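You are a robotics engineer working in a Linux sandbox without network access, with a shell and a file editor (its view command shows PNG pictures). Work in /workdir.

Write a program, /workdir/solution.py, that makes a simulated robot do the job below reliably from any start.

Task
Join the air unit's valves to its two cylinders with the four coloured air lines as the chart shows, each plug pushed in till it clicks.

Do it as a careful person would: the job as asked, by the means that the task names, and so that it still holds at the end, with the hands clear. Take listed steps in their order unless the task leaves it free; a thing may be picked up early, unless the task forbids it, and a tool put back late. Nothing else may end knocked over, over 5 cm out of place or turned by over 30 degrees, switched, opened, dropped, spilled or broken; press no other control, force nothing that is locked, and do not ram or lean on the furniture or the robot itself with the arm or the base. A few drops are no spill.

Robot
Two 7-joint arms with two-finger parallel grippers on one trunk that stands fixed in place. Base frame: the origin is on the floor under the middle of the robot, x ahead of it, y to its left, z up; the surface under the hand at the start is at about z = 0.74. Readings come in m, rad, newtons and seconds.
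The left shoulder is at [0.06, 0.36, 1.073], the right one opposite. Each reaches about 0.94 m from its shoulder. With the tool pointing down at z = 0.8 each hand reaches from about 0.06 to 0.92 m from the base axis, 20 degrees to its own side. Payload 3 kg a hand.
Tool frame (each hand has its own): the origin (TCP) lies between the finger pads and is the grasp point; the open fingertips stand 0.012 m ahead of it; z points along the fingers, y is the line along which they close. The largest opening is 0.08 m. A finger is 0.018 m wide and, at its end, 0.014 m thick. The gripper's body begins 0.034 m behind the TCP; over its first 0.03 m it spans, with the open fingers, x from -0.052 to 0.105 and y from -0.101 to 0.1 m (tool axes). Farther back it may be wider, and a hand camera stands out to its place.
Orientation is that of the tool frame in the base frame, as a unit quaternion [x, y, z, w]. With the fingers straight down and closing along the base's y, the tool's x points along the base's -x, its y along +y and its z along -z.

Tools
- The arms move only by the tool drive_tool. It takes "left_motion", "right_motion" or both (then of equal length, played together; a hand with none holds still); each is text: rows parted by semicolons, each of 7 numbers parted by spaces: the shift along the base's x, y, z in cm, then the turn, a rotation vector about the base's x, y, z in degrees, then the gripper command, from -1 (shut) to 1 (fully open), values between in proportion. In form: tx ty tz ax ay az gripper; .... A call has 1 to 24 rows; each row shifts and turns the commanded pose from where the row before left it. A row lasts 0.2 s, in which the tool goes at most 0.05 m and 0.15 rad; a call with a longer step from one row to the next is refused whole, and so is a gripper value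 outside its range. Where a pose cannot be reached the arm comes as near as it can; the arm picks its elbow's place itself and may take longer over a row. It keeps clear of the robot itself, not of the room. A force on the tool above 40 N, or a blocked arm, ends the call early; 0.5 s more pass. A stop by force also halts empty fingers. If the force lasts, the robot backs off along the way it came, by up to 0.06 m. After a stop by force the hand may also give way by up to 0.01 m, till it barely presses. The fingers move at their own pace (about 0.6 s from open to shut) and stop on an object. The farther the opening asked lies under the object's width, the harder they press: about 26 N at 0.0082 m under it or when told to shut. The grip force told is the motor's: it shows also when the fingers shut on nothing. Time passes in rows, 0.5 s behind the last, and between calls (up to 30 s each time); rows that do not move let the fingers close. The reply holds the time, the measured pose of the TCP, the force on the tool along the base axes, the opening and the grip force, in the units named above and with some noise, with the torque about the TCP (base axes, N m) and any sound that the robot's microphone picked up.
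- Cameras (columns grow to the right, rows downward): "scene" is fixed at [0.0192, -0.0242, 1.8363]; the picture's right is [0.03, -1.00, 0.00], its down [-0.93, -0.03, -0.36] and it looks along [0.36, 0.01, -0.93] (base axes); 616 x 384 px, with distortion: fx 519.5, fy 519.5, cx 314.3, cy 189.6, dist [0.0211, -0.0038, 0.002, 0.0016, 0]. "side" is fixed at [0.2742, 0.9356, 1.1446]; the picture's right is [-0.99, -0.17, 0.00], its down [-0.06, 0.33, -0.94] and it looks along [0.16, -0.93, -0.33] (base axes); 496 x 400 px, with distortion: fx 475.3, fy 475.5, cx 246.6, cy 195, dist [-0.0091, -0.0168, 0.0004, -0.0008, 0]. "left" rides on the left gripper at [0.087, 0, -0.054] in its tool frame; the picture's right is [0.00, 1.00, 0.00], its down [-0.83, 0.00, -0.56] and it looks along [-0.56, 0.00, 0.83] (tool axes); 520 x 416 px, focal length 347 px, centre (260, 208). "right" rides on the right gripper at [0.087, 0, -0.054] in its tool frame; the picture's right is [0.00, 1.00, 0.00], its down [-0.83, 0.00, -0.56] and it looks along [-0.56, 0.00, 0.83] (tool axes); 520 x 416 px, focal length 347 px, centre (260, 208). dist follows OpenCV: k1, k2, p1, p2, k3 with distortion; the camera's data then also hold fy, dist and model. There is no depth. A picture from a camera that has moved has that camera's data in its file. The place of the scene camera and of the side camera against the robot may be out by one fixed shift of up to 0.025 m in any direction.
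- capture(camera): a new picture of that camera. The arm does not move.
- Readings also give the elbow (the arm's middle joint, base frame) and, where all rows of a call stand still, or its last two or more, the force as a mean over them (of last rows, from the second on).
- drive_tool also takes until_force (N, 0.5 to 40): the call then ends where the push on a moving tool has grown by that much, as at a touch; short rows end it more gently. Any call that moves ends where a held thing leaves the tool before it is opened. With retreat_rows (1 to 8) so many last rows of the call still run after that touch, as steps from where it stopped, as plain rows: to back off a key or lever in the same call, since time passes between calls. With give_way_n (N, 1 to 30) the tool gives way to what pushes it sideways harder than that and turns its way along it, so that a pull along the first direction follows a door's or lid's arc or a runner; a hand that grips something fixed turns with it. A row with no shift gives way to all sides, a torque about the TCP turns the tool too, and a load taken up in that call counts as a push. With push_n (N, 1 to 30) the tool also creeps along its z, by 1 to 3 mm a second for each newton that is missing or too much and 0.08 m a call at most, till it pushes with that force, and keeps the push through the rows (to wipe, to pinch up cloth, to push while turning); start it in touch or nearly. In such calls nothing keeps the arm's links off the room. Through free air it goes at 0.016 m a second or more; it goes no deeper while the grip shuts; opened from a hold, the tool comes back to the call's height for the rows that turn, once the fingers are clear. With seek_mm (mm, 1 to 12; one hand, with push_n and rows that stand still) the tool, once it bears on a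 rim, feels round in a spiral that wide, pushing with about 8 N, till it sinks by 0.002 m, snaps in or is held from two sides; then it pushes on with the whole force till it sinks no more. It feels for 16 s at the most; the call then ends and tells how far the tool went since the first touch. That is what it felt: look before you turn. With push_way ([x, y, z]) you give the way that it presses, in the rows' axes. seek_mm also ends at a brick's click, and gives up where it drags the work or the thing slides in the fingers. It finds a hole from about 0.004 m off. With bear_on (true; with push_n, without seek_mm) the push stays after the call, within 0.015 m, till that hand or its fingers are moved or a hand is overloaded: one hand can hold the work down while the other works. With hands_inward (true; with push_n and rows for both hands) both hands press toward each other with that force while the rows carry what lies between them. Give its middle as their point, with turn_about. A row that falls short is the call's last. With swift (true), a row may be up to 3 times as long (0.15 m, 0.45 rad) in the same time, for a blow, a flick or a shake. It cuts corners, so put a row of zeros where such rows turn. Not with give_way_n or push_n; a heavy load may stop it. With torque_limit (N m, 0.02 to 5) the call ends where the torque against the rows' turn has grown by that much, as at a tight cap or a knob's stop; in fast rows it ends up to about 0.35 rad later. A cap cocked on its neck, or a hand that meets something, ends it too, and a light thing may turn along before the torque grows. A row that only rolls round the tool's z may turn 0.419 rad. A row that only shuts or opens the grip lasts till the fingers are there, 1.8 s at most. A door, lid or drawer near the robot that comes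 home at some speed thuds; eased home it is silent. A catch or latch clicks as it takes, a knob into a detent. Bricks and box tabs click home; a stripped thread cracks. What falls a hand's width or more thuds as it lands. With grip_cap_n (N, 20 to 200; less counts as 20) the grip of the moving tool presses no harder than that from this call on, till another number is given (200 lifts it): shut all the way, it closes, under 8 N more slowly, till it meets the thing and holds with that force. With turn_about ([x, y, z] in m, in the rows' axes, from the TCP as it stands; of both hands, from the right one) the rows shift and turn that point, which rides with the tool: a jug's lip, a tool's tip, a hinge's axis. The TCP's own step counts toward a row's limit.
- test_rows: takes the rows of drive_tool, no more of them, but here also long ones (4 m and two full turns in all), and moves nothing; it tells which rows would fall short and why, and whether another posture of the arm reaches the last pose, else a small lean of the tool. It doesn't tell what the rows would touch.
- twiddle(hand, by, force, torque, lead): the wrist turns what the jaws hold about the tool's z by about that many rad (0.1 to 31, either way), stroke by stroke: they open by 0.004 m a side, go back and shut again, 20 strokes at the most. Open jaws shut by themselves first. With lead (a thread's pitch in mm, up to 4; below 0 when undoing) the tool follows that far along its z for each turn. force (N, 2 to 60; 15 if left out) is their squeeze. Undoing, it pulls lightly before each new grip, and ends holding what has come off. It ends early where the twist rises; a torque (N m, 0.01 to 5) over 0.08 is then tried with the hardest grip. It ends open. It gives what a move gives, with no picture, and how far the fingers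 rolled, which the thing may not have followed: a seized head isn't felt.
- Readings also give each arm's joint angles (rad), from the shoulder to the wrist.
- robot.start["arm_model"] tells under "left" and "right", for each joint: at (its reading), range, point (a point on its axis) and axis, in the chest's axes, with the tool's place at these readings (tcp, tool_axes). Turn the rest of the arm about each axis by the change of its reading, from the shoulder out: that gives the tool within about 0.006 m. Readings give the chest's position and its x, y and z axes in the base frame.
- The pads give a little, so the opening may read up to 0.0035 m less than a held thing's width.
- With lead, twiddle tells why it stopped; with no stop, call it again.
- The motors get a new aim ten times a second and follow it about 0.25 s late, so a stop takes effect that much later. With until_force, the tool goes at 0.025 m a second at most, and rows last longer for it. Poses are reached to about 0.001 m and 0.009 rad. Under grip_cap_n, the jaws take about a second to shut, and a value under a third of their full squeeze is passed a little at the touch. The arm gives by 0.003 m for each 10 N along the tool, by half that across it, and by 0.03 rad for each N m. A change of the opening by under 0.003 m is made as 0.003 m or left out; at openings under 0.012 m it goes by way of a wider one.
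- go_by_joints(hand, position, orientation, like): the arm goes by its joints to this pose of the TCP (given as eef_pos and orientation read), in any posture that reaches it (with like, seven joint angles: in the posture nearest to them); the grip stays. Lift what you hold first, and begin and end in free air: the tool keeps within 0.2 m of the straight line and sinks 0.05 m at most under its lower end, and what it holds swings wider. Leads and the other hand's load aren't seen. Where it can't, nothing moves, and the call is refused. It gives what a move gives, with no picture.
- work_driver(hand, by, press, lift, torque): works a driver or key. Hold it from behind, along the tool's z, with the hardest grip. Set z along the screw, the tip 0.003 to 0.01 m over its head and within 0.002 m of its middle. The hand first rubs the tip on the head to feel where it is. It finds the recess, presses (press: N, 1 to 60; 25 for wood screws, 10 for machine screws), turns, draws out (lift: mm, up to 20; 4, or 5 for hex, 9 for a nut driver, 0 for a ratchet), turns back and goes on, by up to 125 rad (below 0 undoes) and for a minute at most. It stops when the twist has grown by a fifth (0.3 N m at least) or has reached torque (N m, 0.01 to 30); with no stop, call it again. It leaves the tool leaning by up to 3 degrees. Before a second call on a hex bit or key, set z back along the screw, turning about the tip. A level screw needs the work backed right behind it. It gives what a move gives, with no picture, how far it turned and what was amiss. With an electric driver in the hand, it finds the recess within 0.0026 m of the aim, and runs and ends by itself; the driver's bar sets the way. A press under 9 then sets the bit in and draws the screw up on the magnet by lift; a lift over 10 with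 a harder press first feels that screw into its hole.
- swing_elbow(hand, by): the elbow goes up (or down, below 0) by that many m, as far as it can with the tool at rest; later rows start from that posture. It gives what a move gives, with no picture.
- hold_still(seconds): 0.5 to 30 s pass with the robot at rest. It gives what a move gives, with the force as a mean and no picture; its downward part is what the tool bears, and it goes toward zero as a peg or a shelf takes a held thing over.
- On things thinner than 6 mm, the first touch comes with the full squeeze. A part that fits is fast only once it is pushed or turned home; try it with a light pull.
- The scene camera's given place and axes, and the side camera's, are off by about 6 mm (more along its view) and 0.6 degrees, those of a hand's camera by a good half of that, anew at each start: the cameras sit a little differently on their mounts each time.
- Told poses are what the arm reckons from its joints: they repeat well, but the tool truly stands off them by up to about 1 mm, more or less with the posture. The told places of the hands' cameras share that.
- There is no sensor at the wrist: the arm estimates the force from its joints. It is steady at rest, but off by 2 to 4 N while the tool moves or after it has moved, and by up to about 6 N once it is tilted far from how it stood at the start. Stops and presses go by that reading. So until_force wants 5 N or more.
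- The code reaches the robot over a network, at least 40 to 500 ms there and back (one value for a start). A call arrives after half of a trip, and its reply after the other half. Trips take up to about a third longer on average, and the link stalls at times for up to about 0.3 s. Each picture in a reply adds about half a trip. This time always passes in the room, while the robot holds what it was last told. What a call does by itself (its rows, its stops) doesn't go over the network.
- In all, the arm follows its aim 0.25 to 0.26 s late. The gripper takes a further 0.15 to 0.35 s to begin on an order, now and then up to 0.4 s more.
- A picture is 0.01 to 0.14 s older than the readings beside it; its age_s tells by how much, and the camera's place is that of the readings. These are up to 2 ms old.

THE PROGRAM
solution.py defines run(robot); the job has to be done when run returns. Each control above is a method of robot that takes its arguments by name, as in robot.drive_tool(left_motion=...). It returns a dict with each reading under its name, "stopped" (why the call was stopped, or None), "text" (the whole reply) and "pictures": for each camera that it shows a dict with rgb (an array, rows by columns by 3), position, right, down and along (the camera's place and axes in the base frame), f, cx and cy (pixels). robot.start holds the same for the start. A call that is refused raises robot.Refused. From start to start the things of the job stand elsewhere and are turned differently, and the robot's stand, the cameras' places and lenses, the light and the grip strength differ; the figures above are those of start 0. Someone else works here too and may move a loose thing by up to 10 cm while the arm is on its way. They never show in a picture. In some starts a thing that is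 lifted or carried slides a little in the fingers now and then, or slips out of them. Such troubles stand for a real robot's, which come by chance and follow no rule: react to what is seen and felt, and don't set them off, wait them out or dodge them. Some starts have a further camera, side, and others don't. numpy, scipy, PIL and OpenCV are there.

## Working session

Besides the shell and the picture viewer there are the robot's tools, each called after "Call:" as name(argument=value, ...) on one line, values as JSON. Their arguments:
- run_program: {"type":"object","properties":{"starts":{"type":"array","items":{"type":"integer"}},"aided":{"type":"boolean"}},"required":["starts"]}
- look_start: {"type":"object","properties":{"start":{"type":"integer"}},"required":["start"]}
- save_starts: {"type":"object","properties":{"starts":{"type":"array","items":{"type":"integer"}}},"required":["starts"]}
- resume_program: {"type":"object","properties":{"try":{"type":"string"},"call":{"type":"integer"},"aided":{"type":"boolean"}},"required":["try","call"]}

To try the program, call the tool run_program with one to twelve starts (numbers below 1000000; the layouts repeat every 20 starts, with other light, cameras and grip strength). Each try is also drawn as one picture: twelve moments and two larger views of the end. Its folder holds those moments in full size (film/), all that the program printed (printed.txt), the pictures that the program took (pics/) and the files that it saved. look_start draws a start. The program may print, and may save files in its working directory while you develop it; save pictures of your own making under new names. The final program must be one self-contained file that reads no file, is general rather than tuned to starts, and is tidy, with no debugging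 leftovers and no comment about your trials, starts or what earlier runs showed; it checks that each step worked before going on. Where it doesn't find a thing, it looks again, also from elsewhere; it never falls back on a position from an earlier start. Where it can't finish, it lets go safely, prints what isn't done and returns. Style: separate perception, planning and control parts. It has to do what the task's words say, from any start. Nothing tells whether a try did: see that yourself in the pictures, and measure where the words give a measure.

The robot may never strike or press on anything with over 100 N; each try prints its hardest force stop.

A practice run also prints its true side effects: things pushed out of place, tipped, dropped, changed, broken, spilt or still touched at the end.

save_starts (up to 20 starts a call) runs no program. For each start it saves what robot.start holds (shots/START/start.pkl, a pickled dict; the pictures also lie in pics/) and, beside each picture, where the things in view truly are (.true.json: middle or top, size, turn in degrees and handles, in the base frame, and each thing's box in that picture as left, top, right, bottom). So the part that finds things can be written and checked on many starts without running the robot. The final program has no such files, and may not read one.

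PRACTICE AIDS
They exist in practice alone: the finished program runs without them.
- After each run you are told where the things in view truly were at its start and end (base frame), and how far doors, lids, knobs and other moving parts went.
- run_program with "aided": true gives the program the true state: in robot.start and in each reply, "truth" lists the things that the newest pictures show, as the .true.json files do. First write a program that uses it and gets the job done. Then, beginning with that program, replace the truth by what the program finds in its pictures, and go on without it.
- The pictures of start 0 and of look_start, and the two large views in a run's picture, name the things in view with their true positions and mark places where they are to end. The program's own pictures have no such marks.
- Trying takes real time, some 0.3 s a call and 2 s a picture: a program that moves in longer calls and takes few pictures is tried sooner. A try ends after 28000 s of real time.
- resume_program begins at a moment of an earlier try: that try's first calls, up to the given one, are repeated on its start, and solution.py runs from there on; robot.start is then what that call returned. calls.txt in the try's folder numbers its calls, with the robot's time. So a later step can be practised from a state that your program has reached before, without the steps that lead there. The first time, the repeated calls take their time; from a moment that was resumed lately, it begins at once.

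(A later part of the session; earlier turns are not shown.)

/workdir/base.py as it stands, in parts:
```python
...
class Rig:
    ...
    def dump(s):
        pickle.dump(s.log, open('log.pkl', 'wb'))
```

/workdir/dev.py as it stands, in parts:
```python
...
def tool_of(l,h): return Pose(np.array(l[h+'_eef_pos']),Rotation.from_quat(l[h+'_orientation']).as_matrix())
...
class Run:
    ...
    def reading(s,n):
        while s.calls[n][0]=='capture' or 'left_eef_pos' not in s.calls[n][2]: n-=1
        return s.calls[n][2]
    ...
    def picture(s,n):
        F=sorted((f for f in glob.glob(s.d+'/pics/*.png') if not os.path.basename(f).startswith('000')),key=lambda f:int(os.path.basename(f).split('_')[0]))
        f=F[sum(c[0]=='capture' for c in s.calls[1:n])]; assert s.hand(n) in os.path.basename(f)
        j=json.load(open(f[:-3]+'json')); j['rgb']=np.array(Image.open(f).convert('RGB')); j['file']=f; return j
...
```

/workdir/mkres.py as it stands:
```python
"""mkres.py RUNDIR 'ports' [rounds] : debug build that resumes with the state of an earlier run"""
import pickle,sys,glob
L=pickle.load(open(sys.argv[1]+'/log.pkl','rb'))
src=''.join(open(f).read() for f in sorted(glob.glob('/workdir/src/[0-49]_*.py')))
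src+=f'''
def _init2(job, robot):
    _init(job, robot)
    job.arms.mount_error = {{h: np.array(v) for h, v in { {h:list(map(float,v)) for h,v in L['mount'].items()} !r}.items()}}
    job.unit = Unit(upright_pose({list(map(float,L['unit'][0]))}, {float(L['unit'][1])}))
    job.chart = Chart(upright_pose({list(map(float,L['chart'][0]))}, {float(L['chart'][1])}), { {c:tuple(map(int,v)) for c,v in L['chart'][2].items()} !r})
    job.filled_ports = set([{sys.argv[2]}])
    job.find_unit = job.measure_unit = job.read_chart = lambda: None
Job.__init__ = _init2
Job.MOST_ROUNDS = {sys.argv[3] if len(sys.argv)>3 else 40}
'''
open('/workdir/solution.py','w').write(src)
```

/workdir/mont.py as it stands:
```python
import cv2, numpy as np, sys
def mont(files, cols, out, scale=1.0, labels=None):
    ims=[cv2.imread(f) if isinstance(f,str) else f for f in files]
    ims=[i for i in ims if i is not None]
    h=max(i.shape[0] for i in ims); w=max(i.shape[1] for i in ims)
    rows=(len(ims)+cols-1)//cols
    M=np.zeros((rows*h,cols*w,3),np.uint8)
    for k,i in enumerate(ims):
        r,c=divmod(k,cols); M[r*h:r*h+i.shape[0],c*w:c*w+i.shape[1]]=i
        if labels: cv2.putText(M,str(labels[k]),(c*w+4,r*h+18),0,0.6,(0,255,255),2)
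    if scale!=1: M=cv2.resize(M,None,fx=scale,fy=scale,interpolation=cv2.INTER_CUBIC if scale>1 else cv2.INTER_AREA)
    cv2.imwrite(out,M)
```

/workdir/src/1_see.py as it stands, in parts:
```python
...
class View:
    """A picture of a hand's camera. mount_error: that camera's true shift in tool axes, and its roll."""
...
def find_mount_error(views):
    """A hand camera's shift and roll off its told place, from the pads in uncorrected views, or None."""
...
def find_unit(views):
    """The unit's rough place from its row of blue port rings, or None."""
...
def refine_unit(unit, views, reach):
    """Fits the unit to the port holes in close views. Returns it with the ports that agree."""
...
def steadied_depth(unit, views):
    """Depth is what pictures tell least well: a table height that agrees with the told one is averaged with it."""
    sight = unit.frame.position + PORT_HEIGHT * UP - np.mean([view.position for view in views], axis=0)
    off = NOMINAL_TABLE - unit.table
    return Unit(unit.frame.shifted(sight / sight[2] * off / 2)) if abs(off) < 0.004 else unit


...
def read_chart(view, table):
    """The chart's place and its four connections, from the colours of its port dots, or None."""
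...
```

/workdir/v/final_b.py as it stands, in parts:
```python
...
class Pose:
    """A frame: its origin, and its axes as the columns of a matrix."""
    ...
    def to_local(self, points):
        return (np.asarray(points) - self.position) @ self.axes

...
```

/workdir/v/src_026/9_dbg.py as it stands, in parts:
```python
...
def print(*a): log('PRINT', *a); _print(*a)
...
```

View /workdir/v/m.png

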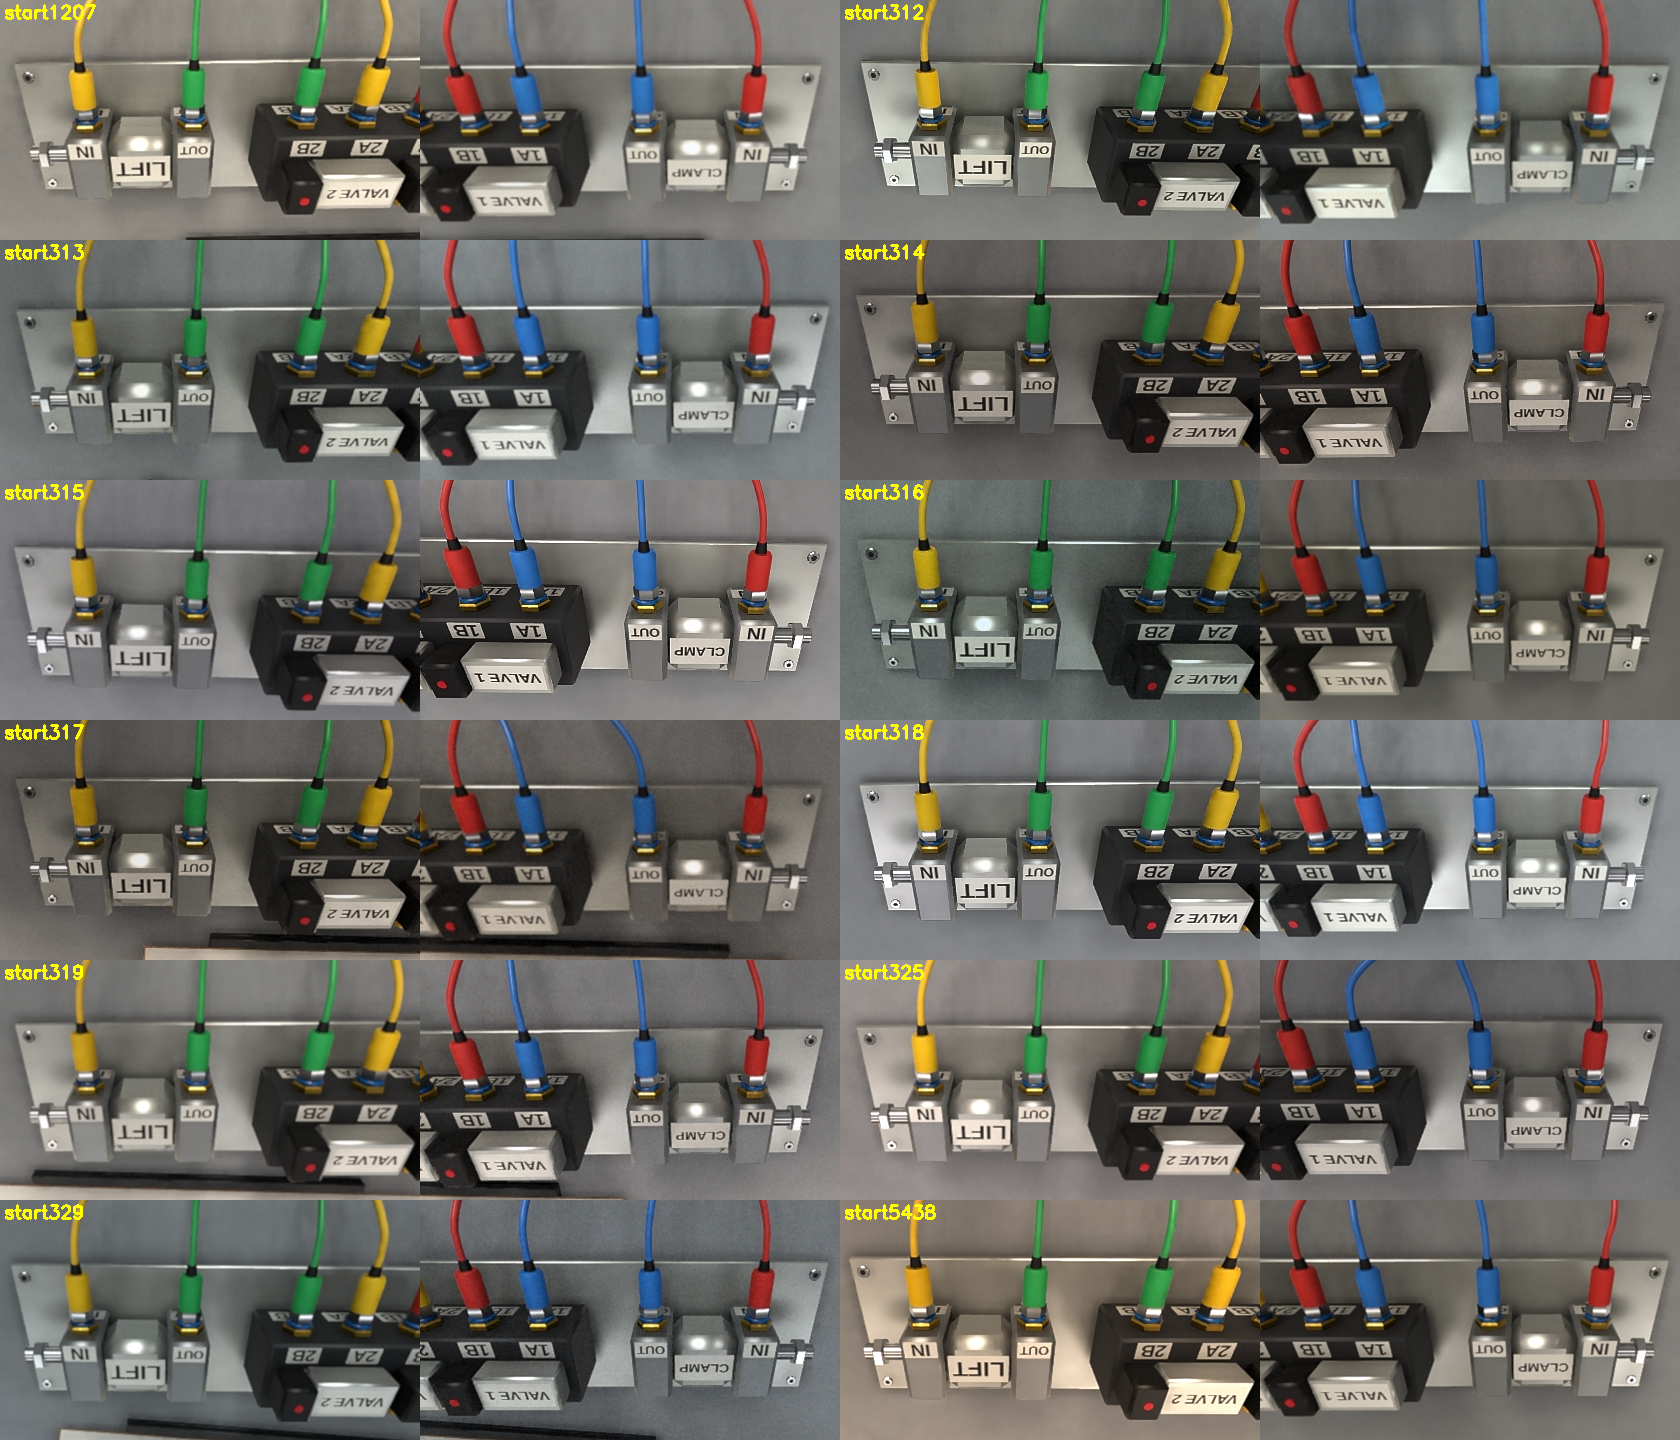

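View /workdir/runs/030_start1207/film.png

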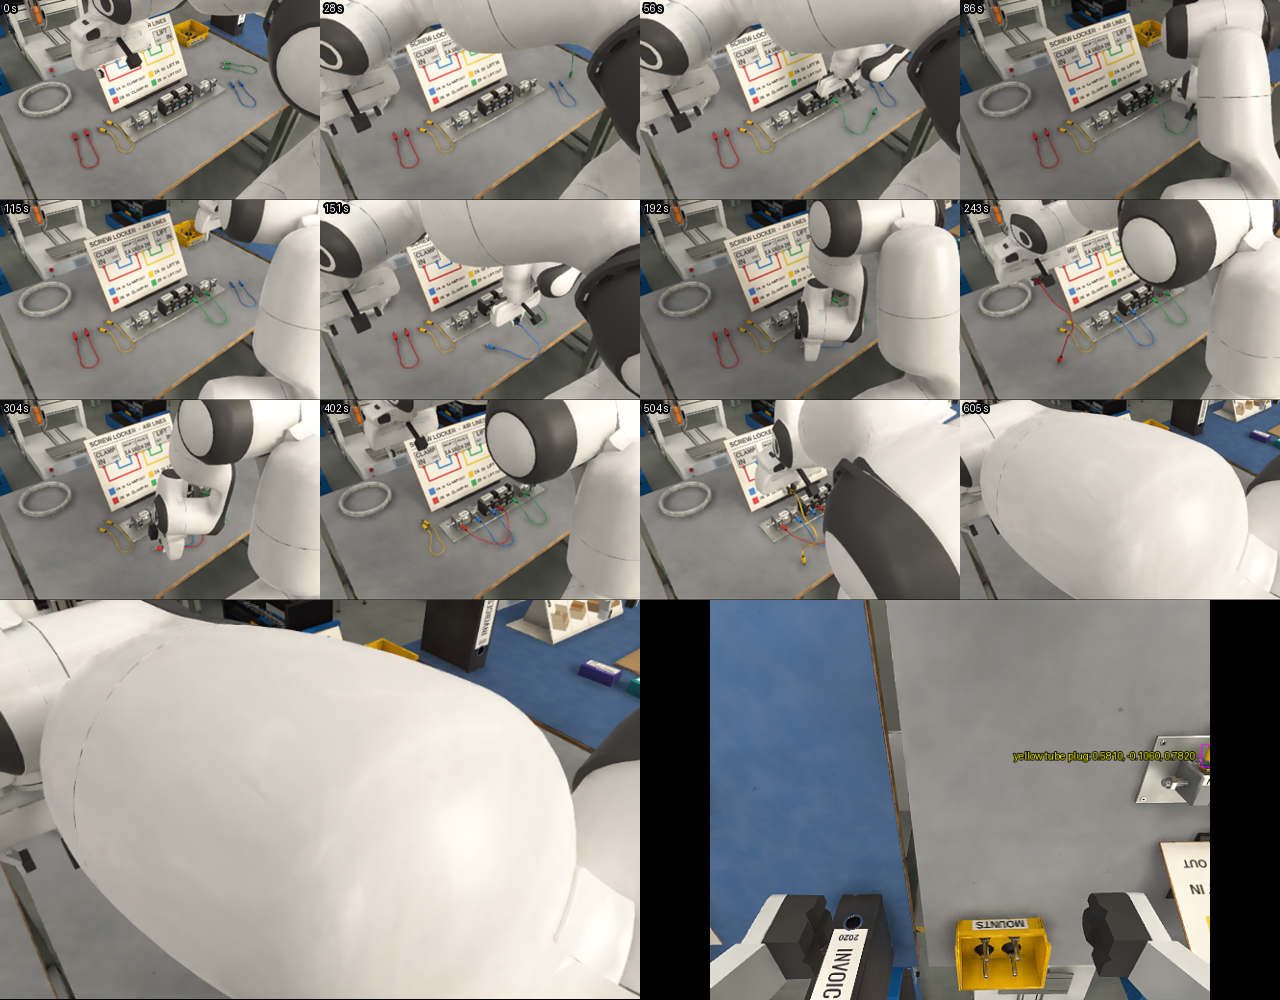

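Call:
run_program(starts=[7000,81241,4562,90023,664,33306,12348,770,55551])

```text
start 7000: the program ran to its end; ended at 447 s after 210 calls; force stops 0; side effects: none; picture: runs/031_start7000/film.png
truly, at the start (base frame, m): blue air line middle [0.473, -0.372, 0.743]; blue tube plug middle [0.556, -0.321, 0.747], turned -71.0 degrees; blue tube plug middle [0.57, -0.362, 0.747], turned -71.0 degrees; red air line middle [0.525, 0.463, 0.743]; red tube plug middle [0.617, 0.428, 0.747], turned -124.0 degrees; red tube plug middle [0.592, 0.392, 0.747], turned -124.0 degrees; yellow air line middle [0.363, 0.3, 0.743]; yellow tube plug middle [0.453, 0.338, 0.747], turned -80.0 degrees; yellow tube plug middle [0.461, 0.295, 0.747], turned -80.0 degrees; green air line middle [0.295, -0.468, 0.743]; green tube plug middle [0.381, -0.423, 0.747], turned -75.0 degrees; green tube plug middle [0.392, -0.465, 0.747], turned -75.0 degrees; air line chart middle [0.668, -0.044, 0.875], turned -100.0 degrees; levelling foot middle [0.858, -0.421, 0.775], turned -87.0 degrees
truly, at the end (base frame, m): blue air line middle [0.341, 0.081, 0.761]; blue tube plug middle [0.432, 0.118, 0.782], turned -90.0 degrees; blue tube plug middle [0.432, 0.047, 0.782], turned -90.0 degrees; red air line middle [0.347, 0.097, 0.765]; red tube plug middle [0.431, 0.186, 0.782], turned -91.0 degrees; red tube plug middle [0.431, 0.009, 0.782], turned -90.0 degrees; yellow air line middle [0.347, -0.117, 0.766]; yellow tube plug middle [0.431, -0.029, 0.782], turned -90.0 degrees; yellow tube plug middle [0.431, -0.206, 0.782], turned -90.0 degrees; green air line middle [0.34, -0.101, 0.761]; green tube plug middle [0.431, -0.067, 0.782], turned -90.0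 degrees; green tube plug middle [0.431, -0.138, 0.782], turned -90.0 degrees
All four lines are joined as the chart shows.

start 81241: the program ran to its end; ended at 651 s after 288 calls; force stops 0; side effects: none; picture: runs/031_start81241/film.png
truly, at the start (base frame, m): blue air line middle [0.526, -0.3, 0.743]; blue tube plug middle [0.624, -0.322, 0.747], turned -125.0 degrees; blue tube plug middle [0.599, -0.358, 0.747], turned -125.0 degrees; red air line middle [0.564, 0.349, 0.743]; red tube plug middle [0.658, 0.375, 0.747], turned -88.0 degrees; red tube plug middle [0.66, 0.331, 0.747], turned -88.0 degrees; yellow air line middle [0.38, 0.332, 0.743]; yellow tube plug middle [0.477, 0.34, 0.747], turned -98.0 degrees; yellow tube plug middle [0.471, 0.296, 0.747], turned -98.0 degrees; green air line middle [0.322, -0.455, 0.743]; green tube plug middle [0.403, -0.401, 0.747], turned -69.0 degrees; green tube plug middle [0.419, -0.442, 0.747], turned -69.0 degrees; air line chart middle [0.768, 0.031, 0.875], turned -102.0 degrees
truly, at the end (base frame, m): blue air line middle [0.391, 0.073, 0.761]; blue tube plug middle [0.481, 0.118, 0.782], turned -90.0 degrees; blue tube plug middle [0.481, 0.047, 0.782], turned -91.0 degrees; red air line middle [0.398, 0.099, 0.765]; red tube plug middle [0.481, 0.186, 0.782], turned -90.0 degrees; red tube plug middle [0.481, 0.009, 0.782], turned -90.0 degrees; yellow air line middle [0.398, -0.116, 0.765]; yellow tube plug middle [0.481, -0.029, 0.782], turned -90.0 degrees; yellow tube plug middle [0.481, -0.206, 0.782], turned -90.0 degrees; green air line middle [0.39, -0.1, 0.76]; green tube plug middle [0.481, -0.067, 0.782], turned -90.0 degrees; green tube plug middle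 [0.481, -0.138, 0.781], turned -90.0 degrees
Setback: the left hand ended 0.178 m short (stopped in row 8 (left hand): the held thing left the tool; the commanded pose is now the measured one)
Setback: the yellow plug has slid between the fingers
Setback: the red plug has slid between the fingers
All four lines are joined as the chart shows.

start 4562: the program ran to its end; ended at 584 s after 259 calls; force stops 0; side effects: none; picture: runs/031_start4562/film.png
truly, at the start (base frame, m): blue air line middle [0.273, -0.245, 0.743]; blue tube plug middle [0.364, -0.28, 0.747], turned -124.0 degrees; blue tube plug middle [0.34, -0.316, 0.747], turned -124.0 degrees; red air line middle [0.471, 0.347, 0.743]; red tube plug middle [0.569, 0.345, 0.747], turned -104.0 degrees; red tube plug middle [0.558, 0.303, 0.747], turned -104.0 degrees; yellow air line middle [0.375, 0.259, 0.743]; yellow tube plug middle [0.469, 0.234, 0.747], turned -118.0 degrees; yellow tube plug middle [0.449, 0.195, 0.747], turned -118.0 degrees; green air line middle [0.294, -0.447, 0.743]; green tube plug middle [0.384, -0.485, 0.747], turned -126.0 degrees; green tube plug middle [0.358, -0.52, 0.747], turned -126.0 degrees
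truly, at the end (base frame, m): blue air line middle [0.34, -0.019, 0.761]; blue tube plug middle [0.431, 0.018, 0.782], turned -90.0 degrees; blue tube plug middle [0.431, -0.053, 0.782], turned -90.0 degrees; red air line middle [0.348, -0.005, 0.765]; red tube plug middle [0.431, 0.086, 0.782], turned -90.0 degrees; red tube plug middle [0.431, -0.091, 0.782], turned -90.0 degrees; yellow air line middle [0.348, -0.216, 0.765]; yellow tube plug middle [0.431, -0.129, 0.782], turned -90.0 degrees; yellow tube plug middle [0.431, -0.306, 0.781], turned -89.0 degrees; green air line middle [0.34, -0.203, 0.76]; green tube plug middle [0.431, -0.167, 0.782], turned -90.0 degrees; green tube plug middle [0.431, -0.238, 0.781], turned -90.0 degrees
Setback: the red plug has slid between the fingers
Setback: the yellow plug has slid between the fingers
All four lines are joined as the chart shows.

start 90023: the program ran to its end; ended at 466 s after 207 calls; force stops 0; side effects: none; picture: runs/031_start90023/film.png
truly, at the start (base frame, m): blue air line middle [0.601, -0.263, 0.743]; blue tube plug middle [0.692, -0.228, 0.747], turned -82.0 degrees; blue tube plug middle [0.699, -0.271, 0.747], turned -82.0 degrees; red air line middle [0.598, 0.38, 0.743]; red tube plug middle [0.677, 0.439, 0.747], turned -66.0 degrees; red tube plug middle [0.694, 0.399, 0.747], turned -66.0 degrees; yellow air line middle [0.377, 0.24, 0.743]; yellow tube plug middle [0.467, 0.277, 0.747], turned -81.0 degrees; yellow tube plug middle [0.474, 0.234, 0.747], turned -81.0 degrees; green air line middle [0.443, -0.371, 0.743]; green tube plug middle [0.533, -0.335, 0.747], turned -81.0 degrees; green tube plug middle [0.54, -0.378, 0.747], turned -81.0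 degrees; air line chart middle [0.846, 0.068, 0.875], turned -106.0 degrees
truly, at the end (base frame, m): blue air line middle [0.441, 0.131, 0.761]; blue tube plug middle [0.532, 0.168, 0.782], turned -90.0 degrees; blue tube plug middle [0.532, 0.097, 0.782], turned -90.0 degrees; red air line middle [0.448, 0.147, 0.766]; red tube plug middle [0.532, 0.236, 0.782], turned -90.0 degrees; red tube plug middle [0.532, 0.059, 0.782], turned -90.0 degrees; yellow air line middle [0.447, -0.067, 0.766]; yellow tube plug middle [0.531, 0.021, 0.782], turned -90.0 degrees; yellow tube plug middle [0.531, -0.156, 0.782], turned -90.0 degrees; green air line middle [0.44, -0.051, 0.761]; green tube plug middle [0.531, -0.017, 0.782], turned -90.0 degrees; green tube plug middle [0.531, -0.088, 0.782], turned -90.0 degrees
All four lines are joined as the chart shows.

start 664: the program ran to its end; ended at 932 s after 438 calls; force stops 0; side effects: none; picture: runs/031_start664/film.png
truly, at the start (base frame, m): blue air line middle [0.578, -0.239, 0.743]; blue tube plug middle [0.679, -0.234, 0.747], turned -112.0 degrees; blue tube plug middle [0.663, -0.275, 0.747], turned -112.0 degrees; red air line middle [0.609, 0.319, 0.743]; red tube plug middle [0.689, 0.361, 0.747], turned -62.0 degrees; red tube plug middle [0.71, 0.322, 0.747], turned -62.0 degrees; yellow air line middle [0.409, 0.393, 0.743]; yellow tube plug middle [0.502, 0.361, 0.747], turned -122.0 degrees; yellow tube plug middle [0.478, 0.324, 0.747], turned -122.0 degrees; green air line middle [0.439, -0.384, 0.743]; green tube plug middle [0.527, -0.34, 0.747], turned -77.0 degrees; green tube plug middle [0.537, -0.383, 0.747], turned -77.0 degrees
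truly, at the end (base frame, m): blue air line middle [0.443, 0.116, 0.761]; blue tube plug middle [0.531, 0.168, 0.782], turned -90.0 degrees; blue tube plug middle [0.531, 0.097, 0.782], turned -90.0 degrees; red air line middle [0.448, 0.152, 0.765]; red tube plug middle [0.532, 0.236, 0.782], turned -90.0 degrees; red tube plug middle [0.531, 0.059, 0.781], turned -90.0 degrees; yellow air line middle [0.447, -0.067, 0.766]; yellow tube plug middle [0.531, 0.021, 0.782], turned -90.0 degrees; yellow tube plug middle [0.531, -0.156, 0.782], turned -89.0 degrees; green air line middle [0.441, -0.046, 0.761]; green tube plug middle [0.531, -0.017, 0.782], turned -90.0 degrees; green tube plug middle [0.531, -0.088, 0.782], turned -90.0 degrees
Setback: the left hand ended 0.081 m short (stopped in row 5 (left hand): the held thing left the tool; the commanded pose is now the measured one)
Setback: the green plug has slid between the fingers
Setback: the green plug has slid between the fingers
Setback: the green plug did not click into LIFT OUT
Setback: the right hand ended 0.001 m short (stopped in row 6 (right hand): the held thing left the tool; the commanded pose is now the measured one)
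Setback: the left hand ended 0.131 m short (stopped in row 9 (left hand): the held thing left the tool; the commanded pose is now the measured one)
Setback: the hand met something on its way down to the red line
All four lines are joined as the chart shows.

start 33306: the program ran to its end; ended at 476 s after 215 calls; force stops 0; side effects: none; picture: runs/031_start33306/film.png
truly, at the start (base frame, m): blue air line middle [0.454, -0.204, 0.743]; blue tube plug middle [0.548, -0.229, 0.747], turned -118.0 degrees; blue tube plug middle [0.528, -0.268, 0.747], turned -118.0 degrees; red air line middle [0.515, 0.421, 0.743]; red tube plug middle [0.578, 0.495, 0.747], turned -53.0 degrees; red tube plug middle [0.605, 0.46, 0.747], turned -53.0 degrees; yellow air line middle [0.665, 0.351, 0.743]; yellow tube plug middle [0.763, 0.35, 0.747], turned -103.0 degrees; yellow tube plug middle [0.753, 0.307, 0.747], turned -103.0 degrees; green air line middle [0.622, -0.291, 0.743]; green tube plug middle [0.716, -0.267, 0.747], turned -89.0 degrees; green tube plug middle [0.717, -0.31, 0.747], turned -89.0 degrees
truly, at the end (base frame, m): blue air line middle [0.49, 0.131, 0.76]; blue tube plug middle [0.582, 0.168, 0.782], turned -90.0 degrees; blue tube plug middle [0.581, 0.097, 0.782], turned -90.0 degrees; red air line middle [0.497, 0.147, 0.765]; red tube plug middle [0.582, 0.236, 0.782], turned -90.0 degrees; red tube plug middle [0.581, 0.059, 0.781], turned -90.0 degrees; yellow air line middle [0.497, -0.067, 0.766]; yellow tube plug middle [0.581, 0.021, 0.782], turned -90.0 degrees; yellow tube plug middle [0.581, -0.156, 0.782], turned -90.0 degrees; green air line middle [0.49, -0.052, 0.76]; green tube plug middle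 [0.581, -0.017, 0.782], turned -90.0 degrees; green tube plug middle [0.581, -0.088, 0.782], turned -90.0 degrees
All four lines are joined as the chart shows.

start 12348: the program ran to its end; ended at 2141 s after 1102 calls; force stops 1, the hardest at 50 N; side effects: none; picture: runs/031_start12348/film.png
truly, at the start (base frame, m): blue air line middle [0.314, -0.205, 0.743]; blue tube plug middle [0.41, -0.222, 0.747], turned -113.0 degrees; blue tube plug middle [0.392, -0.262, 0.747], turned -113.0 degrees; red air line middle [0.498, 0.465, 0.743]; red tube plug middle [0.595, 0.479, 0.747], turned -95.0 degrees; red tube plug middle [0.591, 0.435, 0.747], turned -95.0 degrees; yellow air line middle [0.554, 0.358, 0.743]; yellow tube plug middle [0.652, 0.361, 0.747], turned -101.0 degrees; yellow tube plug middle [0.644, 0.318, 0.747], turned -101.0 degrees; green air line middle [0.406, -0.357, 0.743]; green tube plug middle [0.503, -0.369, 0.747], turned -110.0 degrees; green tube plug middle [0.487, -0.411, 0.747], turned -110.0 degrees; air line chart middle [0.771, -0.076, 0.875], turned -89.0 degrees
truly, at the end (base frame, m): blue air line middle [0.39, 0.131, 0.76]; blue tube plug middle [0.482, 0.168, 0.782], turned -90.0 degrees; blue tube plug middle [0.481, 0.097, 0.782], turned -91.0 degrees; red air line middle [0.397, 0.147, 0.765]; red tube plug middle [0.482, 0.236, 0.782], turned -90.0 degrees; red tube plug middle [0.481, 0.059, 0.782], turned -90.0 degrees; yellow air line middle [0.399, -0.069, 0.761]; yellow tube plug middle [0.481, 0.021, 0.782], turned -90.0 degrees; yellow tube plug middle [0.481, -0.156, 0.782], turned -90.0 degrees; green air line middle [0.327, -0.069, 0.761]; green tube plug middle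 [0.481, -0.017, 0.782], turned -90.0 degrees; green tube plug middle [0.225, -0.153, 0.685], turned 129.0 degrees
Setback: the left hand ended 0.073 m short (stopped in row 5 (left hand): the held thing left the tool; the commanded pose is now the measured one)
Setback: a tube still clings to the right hand
The plug has come out of LIFT OUT
Setback: the fingers are 0.0000 m apart, which is not a tube's width
Setback: the fingers are 0.0000 m apart, which is not a tube's width
Setback: the fingers are 0.0000 m apart, which is not a tube's width
Setback: the fingers are 0.0000 m apart, which is not a tube's width
Setback: the fingers are 0.0000 m apart, which is not a tube's width
Setback: the fingers are 0.0000 m apart, which is not a tube's width
Setback: the fingers are 0.0000 m apart, which is not a tube's width
Setback: the fingers are 0.0000 m apart, which is not a tube's width
Setback: the fingers are 0.0000 m apart, which is not a tube's width
Setback: the fingers are 0.0000 m apart, which is not a tube's width
Setback: the fingers are 0.0000 m apart, which is not a tube's width
Setback: the fingers are 0.0000 m apart, which is not a tube's width
Setback: the fingers are 0.0000 m apart, which is not a tube's width
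Setback: the fingers are 0.0000 m apart, which is not a tube's width
Setback: the fingers are 0.0000 m apart, which is not a tube's width
Setback: the fingers are 0.0000 m apart, which is not a tube's width
Setback: the fingers are 0.0000 m apart, which is not a tube's width
Setback: the fingers are 0.0000 m apart, which is not a tube's width
Setback: the fingers are 0.0000 m apart, which is not a tube's width
Setback: the fingers are 0.0000 m apart, which is not a tube's width
Setback: the fingers are 0.0000 m apart, which is not a tube's width
Setback: the fingers are 0.0000 m apart, which is not a tube's width
Setback: the fingers are 0.0000 m apart, which is not a tube's width
Setback: the fingers are 0.0000 m apart, which is not a tube's width
Setback: the fingers are 0.0000 m apart, which is not a tube's width
Setback: the fingers are 0.0000 m apart, which is not a tube's width
Setback: the fingers are 0.0000 m apart, which is not a tube's width
Setback: the fingers are 0.0000 m apart, which is not a tube's width
Setback: the fingers are 0.0000 m apart, which is not a tube's width
Not done: the green plug is not in LIFT OUT

start 770: the program ran to its end; ended at 497 s after 208 calls; force stops 0; side effects: none; picture: runs/031_start770/film.png
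truly, at the start (base frame, m): blue air line middle [0.472, -0.33, 0.743]; blue tube plug middle [0.568, -0.312, 0.747], turned -93.0 degrees; blue tube plug middle [0.566, -0.356, 0.747], turned -92.0 degrees; red air line middle [0.661, 0.412, 0.743]; red tube plug middle [0.752, 0.376, 0.747], turned -125.0 degrees; red tube plug middle [0.727, 0.339, 0.747], turned -125.0 degrees; yellow air line middle [0.555, 0.361, 0.743]; yellow tube plug middle [0.653, 0.353, 0.747], turned -108.0 degrees; yellow tube plug middle [0.64, 0.311, 0.747], turned -107.0 degrees; green air line middle [0.403, -0.407, 0.743]; green tube plug middle [0.496, -0.378, 0.747], turned -86.0 degrees; green tube plug middle [0.499, -0.421, 0.747], turned -86.0 degrees; air line chart middle [0.803, -0.106, 0.875], turned -91.0 degrees
truly, at the end (base frame, m): blue air line middle [0.49, 0.081, 0.761]; blue tube plug middle [0.581, 0.118, 0.782], turned -90.0 degrees; blue tube plug middle [0.581, 0.047, 0.782], turned -90.0 degrees; red air line middle [0.497, 0.097, 0.766]; red tube plug middle [0.581, 0.186, 0.782], turned -90.0 degrees; red tube plug middle [0.581, 0.009, 0.782], turned -90.0 degrees; yellow air line middle [0.497, -0.117, 0.766]; yellow tube plug middle [0.581, -0.029, 0.782], turned -89.0 degrees; yellow tube plug middle [0.581, -0.206, 0.782], turned -90.0 degrees; green air line middle [0.49, -0.101, 0.76]; green tube plug middle [0.581, -0.067, 0.782], turned -90.0 degrees; green tube plug middle [0.581, -0.138, 0.782], turned -90.0 degrees
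All four lines are joined as the chart shows.

start 55551: the program ran to its end; ended at 449 s after 207 calls; force stops 0; side effects: none; picture: runs/031_start55551/film.png
truly, at the start (base frame, m): blue air line middle [0.588, -0.282, 0.743]; blue tube plug middle [0.665, -0.222, 0.747], turned -65.0 degrees; blue tube plug middle [0.683, -0.262, 0.747], turned -65.0 degrees; red air line middle [0.542, 0.417, 0.743]; red tube plug middle [0.624, 0.471, 0.747], turned -70.0 degrees; red tube plug middle [0.639, 0.429, 0.747], turned -69.0 degrees; yellow air line middle [0.463, 0.372, 0.744]; yellow tube plug middle [0.561, 0.375, 0.747], turned -101.0 degrees; yellow tube plug middle [0.551, 0.329, 0.747], turned -103.0 degrees; green air line middle [0.55, -0.382, 0.743]; green tube plug middle [0.648, -0.38, 0.747], turned -102.0 degrees; green tube plug middle [0.639, -0.423, 0.747], turned -102.0 degrees; air line chart middle [0.804, 0.013, 0.875], turned -87.0 degrees; levelling foot middle [0.958, -0.371, 0.775], turned -87.0 degrees
truly, at the end (base frame, m): blue air line middle [0.441, 0.131, 0.76]; blue tube plug middle [0.532, 0.168, 0.782], turned -90.0 degrees; blue tube plug middle [0.531, 0.097, 0.782], turned -90.0 degrees; red air line middle [0.447, 0.147, 0.765]; red tube plug middle [0.532, 0.236, 0.782], turned -90.0 degrees; red tube plug middle [0.531, 0.059, 0.782], turned -90.0 degrees; yellow air line middle [0.447, -0.069, 0.765]; yellow tube plug middle [0.531, 0.021, 0.782], turned -90.0 degrees; yellow tube plug middle [0.531, -0.156, 0.782], turned -90.0 degrees; green air line middle [0.44, -0.05, 0.76]; green tube plug middle [0.531, -0.017, 0.782], turned -90.0 degrees; green tube plug middle [0.531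, -0.088, 0.782], turned -90.0 degrees
All four lines are joined as the chart shows.
```

```bash
cd /workdir; ls runs/031_start12348/pics/*.png | xargs -n1 basename | sort -n | head -110 | tr '\n' ' ' | sed 's/.png//g'; echo; sed -n '175,330p' runs/031_start12348/calls.txt | awk '{printf "%s:%d%s ", $1,$2,substr($4,1,1)}'
```

```text
000_left 000_right 000_scene 000_side 001_left 002_right 004_left 005_right 008_left 009_right 011_left 014_left 015_right 017_right 031_right 046_right 049_left 050_right 052_left 060_left 074_left 077_left 078_right 081_right 094_right 108_right 110_left 111_right 114_left 121_left 134_left 136_left 137_right 140_left 151_left 164_left 166_left 167_right 170_right 176_right 189_right 191_left 192_right 194_left 207_left 219_left 221_left 222_right 224_left 241_left 242_right 244_left 245_right 271_left 272_right 287_right 289_left 290_right 292_left 293_right 295_left 296_right 298_left 299_right 302_right 308_right 320_right 322_left 323_right 325_left 326_right 328_left 329_right 331_left 332_right 348_left 349_right 351_left 352_right 354_left 355_right 357_left 358_right 361_left 362_right 378_left 379_right 381_left 382_right 384_left 385_right 387_left 388_right 390_left 391_right 407_left 408_right 410_left 411_right 413_left 414_right 416_left 417_right 419_left 420_right 436_left 437_right 439_left 440_right 442_left 
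175:391d 176:393d 177:395d 178:401d 179:406d 180:408d 181:411d 182:411c 183:414d 184:414c 185:415c 186:419d 187:419c 188:421d 189:422d 190:424d 191:425d 192:427d 193:428d 194:430d 195:432d 196:437d 197:443d 198:445d 199:446d 200:450d 201:453d 202:454c 203:454c 204:457d 205:457c 206:457c 207:461d 208:463d 209:464d 210:466d 211:467d 212:473d 213:474d 214:476d 215:479d 216:482d 217:484d 218:485d 219:487d 220:487d 221:489d 222:489d 223:491d 224:492d 225:493d 226:494d 227:496d 228:498g 229:501d 230:501c 231:501c 232:504d 233:506d 234:508d 235:509d 236:510d 237:513d 238:515d 239:517d 240:520d 241:525d 242:531d 243:533d 244:535d 245:535c 246:538d 247:539c 248:539c 249:541d 250:542c 251:542c 252:545d 253:545c 254:546c 255:550d 256:550c 257:550c 258:556d 259:556c 260:558d 261:560d 262:561d 263:562d 264:566d 265:566c 266:568d 267:570d 268:573d 269:575d 270:578d 271:580d 272:585d 273:590d 274:593d 275:595d 276:595c 277:598d 278:598c 279:598c 280:600d 281:601c 282:601c 283:604d 284:604c 285:604c 286:607d 287:607c 288:607c 289:612d 290:613d 291:615d 292:616d 293:617d 294:619d 295:623d 296:625d 297:630d 298:636d 299:638d 300:640d 301:642d 302:645d 303:646c 304:646c 305:648d 306:649c 307:649c 308:651d 309:651c 310:651c 311:654d 312:654c 313:654c 314:657d 315:657c 316:658c 317:662d 318:663d 319:665d 320:666d 321:668d 322:669d 323:673d 324:675d 325:681d 326:686d 327:688d 328:689d 329:692d 330:696d 
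```

View /workdir/runs/031_start12348/film.png

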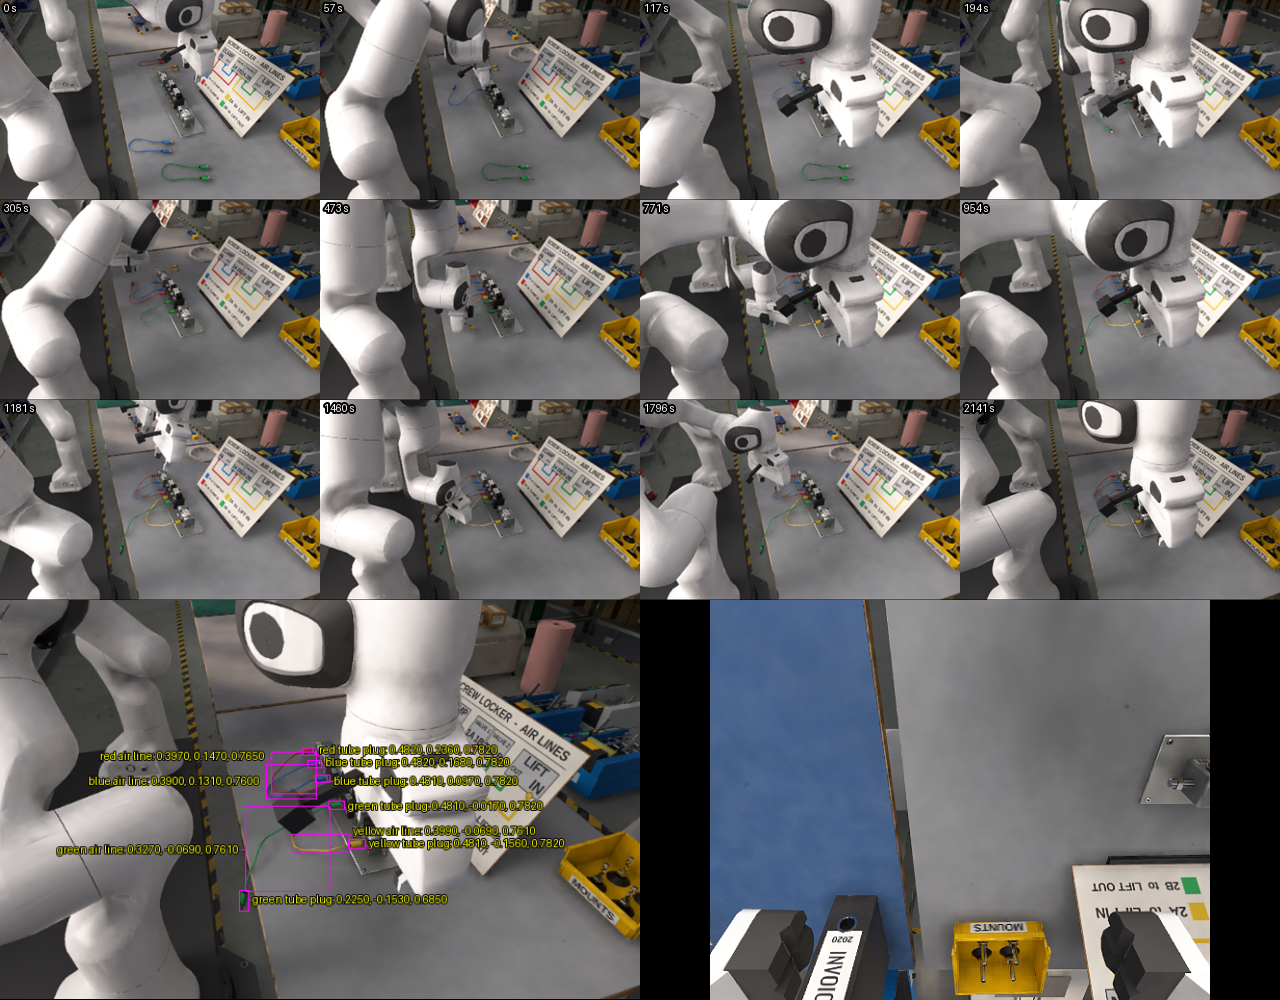

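```bash
cd /workdir && python3 - <<'E'
from mont import mont
d='runs/031_start12348/pics/'
fs=['222_right','224_left','245_right','272_right','290_right','296_right','323_right','329_right']
mont([d+f+'.png' for f in fs],4,'v/m.png',0.85,fs)
E
```

```text
(no output)
```

View /workdir/v/m.png

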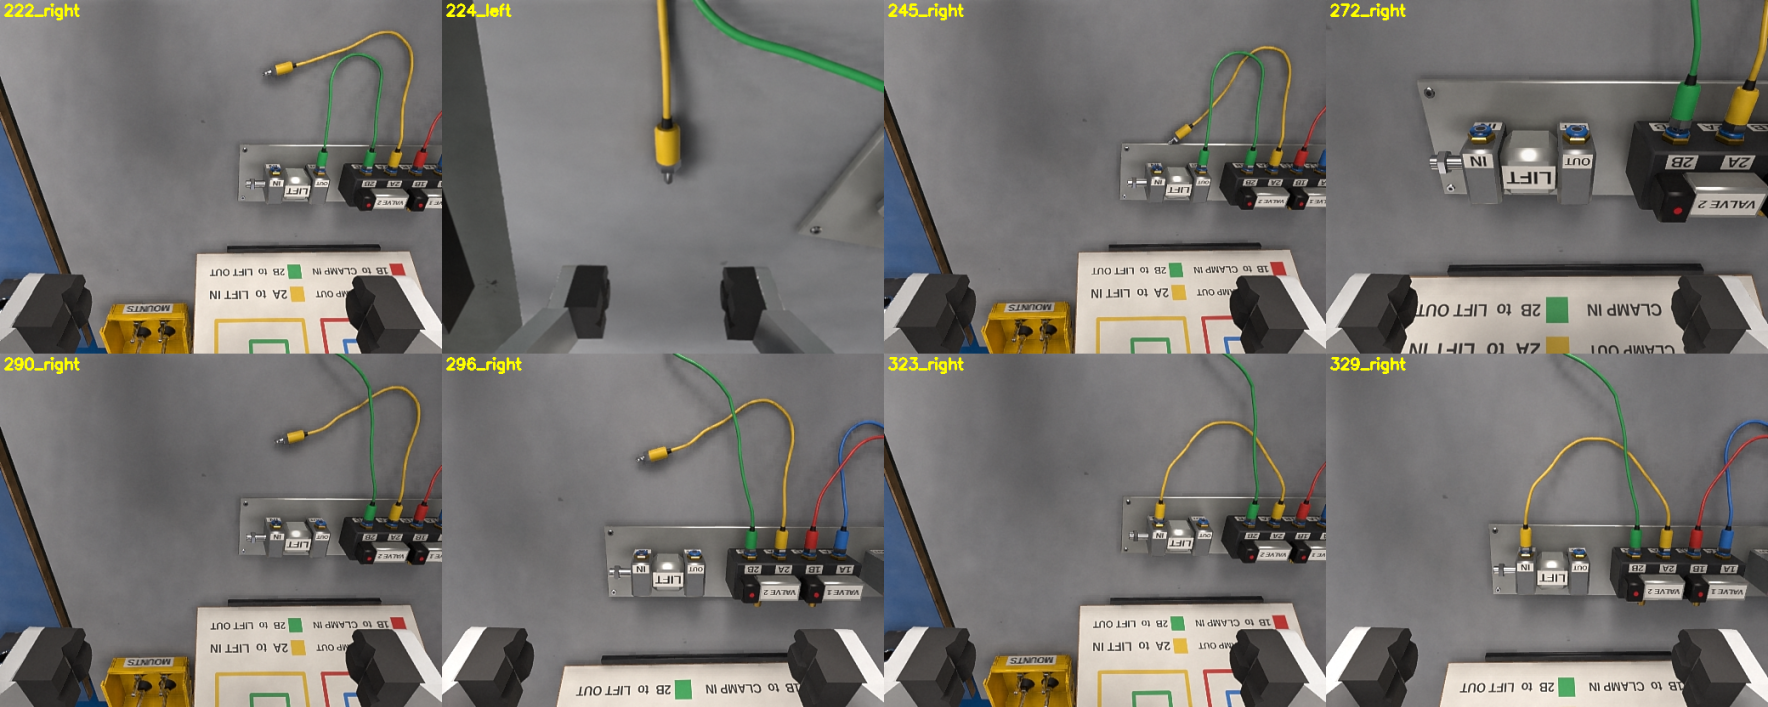

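```bash
cd /workdir && cat > mkstate.py <<'E'
"""mkstate.py RUNDIR : rebuilds log.pkl (mount, unit, chart) from the pictures of a final-build run"""
from dev import *
import sys
R=Run('runs/022_start220'); p=R.picture(1); T=tool_of(R.reading(3) if 0 else R.calls[3][2],'left'); p=R.picture(4)
C=np.array([p['right'],p['down'],p['along']])@T.axes; off=T.to_local(p['position'])
def load(f,e=np.zeros(4),opening=0.08):
    j=json.load(open(f[:-3]+'json')); j['rgb']=np.array(Image.open(f).convert('RGB'))
    A=np.array([j['right'],j['down'],j['along']]).T@C; A=Rotation.from_matrix(A).as_matrix()
    return View(j,Pose(np.array(j['position'])-A@off,A),opening,e)
if __name__=='__main__':
    d=sys.argv[1]; P=lambda n:d+'/pics/'+n+'.png'
    E={'left':find_mount_error([load(P('001_left')),load(P('004_left'))]),'right':find_mount_error([load(P('002_right')),load(P('005_right'))])}
    u=find_unit([load(P('004_left'),E['left']),load(P('005_right'),E['right'])]); V=[load(P('008_left'),E['left']),load(P('009_right'),E['right'])]
    u=refine_unit(u,V,0.012)[0]; u=steadied_depth(refine_unit(u,V,0.004)[0],V); c=read_chart(load(P('011_left'),E['left']),u.table)
    pickle.dump(dict(mount=E,unit=(u.frame.position,u.heading),chart=(c.frame.position,c.frame.heading,c.lines)),open(d+'/log.pkl','wb')); print(E,u.frame.position,c.lines)
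E
python3 mkstate.py runs/031_start12348 && python3 mkres.py runs/031_start12348 0,1,2,3,4,5,6 1
```

```text
{'left': array([ 0.00184166, -0.0012192 , -0.00099135,  0.01219531]), 'right': array([-0.00809647,  0.00045262,  0.01013662,  0.00687589])} [0.49253727 0.04078496 0.73957067] {'red': (3, 0), 'yellow': (4, 7), 'green': (5, 6), 'blue': (2, 1)}
```

Call:
resume_program(try="031_start12348", call=203, aided=true)

```text
start 12348: the program ran to its end; ended at 503 s after 21 calls; force stops 0; side effects: none; picture: runs/032_start12348/film.png
truly, at the start (base frame, m): blue air line middle [0.314, -0.205, 0.743]; blue tube plug middle [0.41, -0.222, 0.747], turned -113.0 degrees; blue tube plug middle [0.392, -0.262, 0.747], turned -113.0 degrees; red air line middle [0.498, 0.465, 0.743]; red tube plug middle [0.595, 0.479, 0.747], turned -95.0 degrees; red tube plug middle [0.591, 0.435, 0.747], turned -95.0 degrees; yellow air line middle [0.554, 0.358, 0.743]; yellow tube plug middle [0.652, 0.361, 0.747], turned -101.0 degrees; yellow tube plug middle [0.644, 0.318, 0.747], turned -101.0 degrees; green air line middle [0.406, -0.357, 0.743]; green tube plug middle [0.503, -0.369, 0.747], turned -110.0 degrees; green tube plug middle [0.487, -0.411, 0.747], turned -110.0 degrees; air line chart middle [0.771, -0.076, 0.875], turned -89.0 degrees
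truly, at the end (base frame, m): blue air line middle [0.39, 0.131, 0.76]; blue tube plug middle [0.482, 0.168, 0.782], turned -90.0 degrees; blue tube plug middle [0.481, 0.097, 0.782], turned -91.0 degrees; red air line middle [0.397, 0.147, 0.765]; red tube plug middle [0.482, 0.236, 0.782], turned -90.0 degrees; red tube plug middle [0.481, 0.059, 0.782], turned -90.0 degrees; yellow air line middle [0.384, -0.014, 0.751]; yellow tube plug middle [0.482, 0.021, 0.782], turned -90.0 degrees; yellow tube plug middle [0.458, -0.1, 0.748], turned -131.0 degrees; green air line middle [0.391, -0.054, 0.759]; green tube plug middle [0.481, -0.017, 0.782], turned -90.0 degrees; green tube plug middle [0.481, -0.088, 0.781], turned -90.0 degrees
Setback: the fingers are 0.0000 m apart, which is not a tube's width
Not done: the yellow plug is not in LIFT IN
```

```bash
cd /workdir && cut -c1-220 runs/032_start12348/log.txt; cat > solution.py <<'E'
def run(robot):
    r=robot.start; import numpy as np
    for k in ('right_eef_pos','right_orientation','right_contact_force','right_wrist_torque','right_opening','right_joint angles','stopped'): print(k,r.get(k),end='; ')
    print([l[:250] for l in r['text'].splitlines() if not l.startswith(('chest','truth','left','right','time'))])
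E
```

```text
[3] ends {'yellow': [(-0.045, -0.155, -48)]}
[3] moves [('yellow', 'right', 2, 2.1), ('yellow', 'left', 2, 2.3), ('yellow', 'left', 3, 2.5), ('yellow', 'left', 4, 2.5)]
[7] down True [1.2 0.3 4.6]
[8] pinch yellow [-0.081 -0.118  0.013] -2 [-0.163 -0.139  0.016] -21 rest 0.052 opening 0.0
[8] PRINT Setback: the fingers are 0.0000 m apart, which is not a tube's width
[19] gap 0 [1.3]
[19] gap 1 [0.5]
[19] gap 2 [0.]
[19] gap 3 [-0.2]
[19] gap 4 [0.8]
[19] gap 5 [1.4]
[19] gap 6 [1.5]
[21] PRINT Not done: the yellow plug is not in LIFT IN
```

Call:
resume_program(try="031_start12348", call=213)

```text
start 12348: the program ran to its end; ended at 474 s after 0 calls; force stops 0; side effects: au yellow tube is still touched; au green tube is still touched; picture: runs/033_start12348/film.png
truly, at the start (base frame, m): blue air line middle [0.314, -0.205, 0.743]; blue tube plug middle [0.41, -0.222, 0.747], turned -113.0 degrees; blue tube plug middle [0.392, -0.262, 0.747], turned -113.0 degrees; red air line middle [0.498, 0.465, 0.743]; red tube plug middle [0.595, 0.479, 0.747], turned -95.0 degrees; red tube plug middle [0.591, 0.435, 0.747], turned -95.0 degrees; yellow air line middle [0.554, 0.358, 0.743]; yellow tube plug middle [0.652, 0.361, 0.747], turned -101.0 degrees; yellow tube plug middle [0.644, 0.318, 0.747], turned -101.0 degrees; green air line middle [0.406, -0.357, 0.743]; green tube plug middle [0.503, -0.369, 0.747], turned -110.0 degrees; green tube plug middle [0.487, -0.411, 0.747], turned -110.0 degrees; air line chart middle [0.771, -0.076, 0.875], turned -89.0 degrees
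truly, at the end (base frame, m): blue air line middle [0.39, 0.131, 0.76]; blue tube plug middle [0.482, 0.168, 0.782], turned -90.0 degrees; blue tube plug middle [0.481, 0.097, 0.782], turned -91.0 degrees; red air line middle [0.397, 0.147, 0.765]; red tube plug middle [0.482, 0.236, 0.782], turned -90.0 degrees; red tube plug middle [0.481, 0.059, 0.782], turned -90.0 degrees; yellow air line middle [0.353, -0.026, 0.754]; yellow tube plug middle [0.481, 0.021, 0.782], turned -90.0 degrees; yellow tube plug middle [0.38, -0.131, 0.748], turned -126.0 degrees; green air line middle [0.387, -0.063, 0.775]; green tube plug middle [0.481, -0.017, 0.782], turned -90.0 degrees; green tube plug middle [0.481, -0.088, 0.782], turned -90.0 degrees; air line chart middle [0.771, -0.076, 0.875], turned -89.0 degrees
right_eef_pos [0.3307, -0.0989, 0.761]; right_orientation [0.179, 0.984, 0.0, 0.001]; right_contact_force [-0.4, 0.9, 0.4]; right_wrist_torque [-0.1, -0.16, -0.14]; right_opening 0.003; right_joint angles [0.586, 0.335, 0.089, 2.733, -0.394, 0.08, 1.424]; stopped None; []
```

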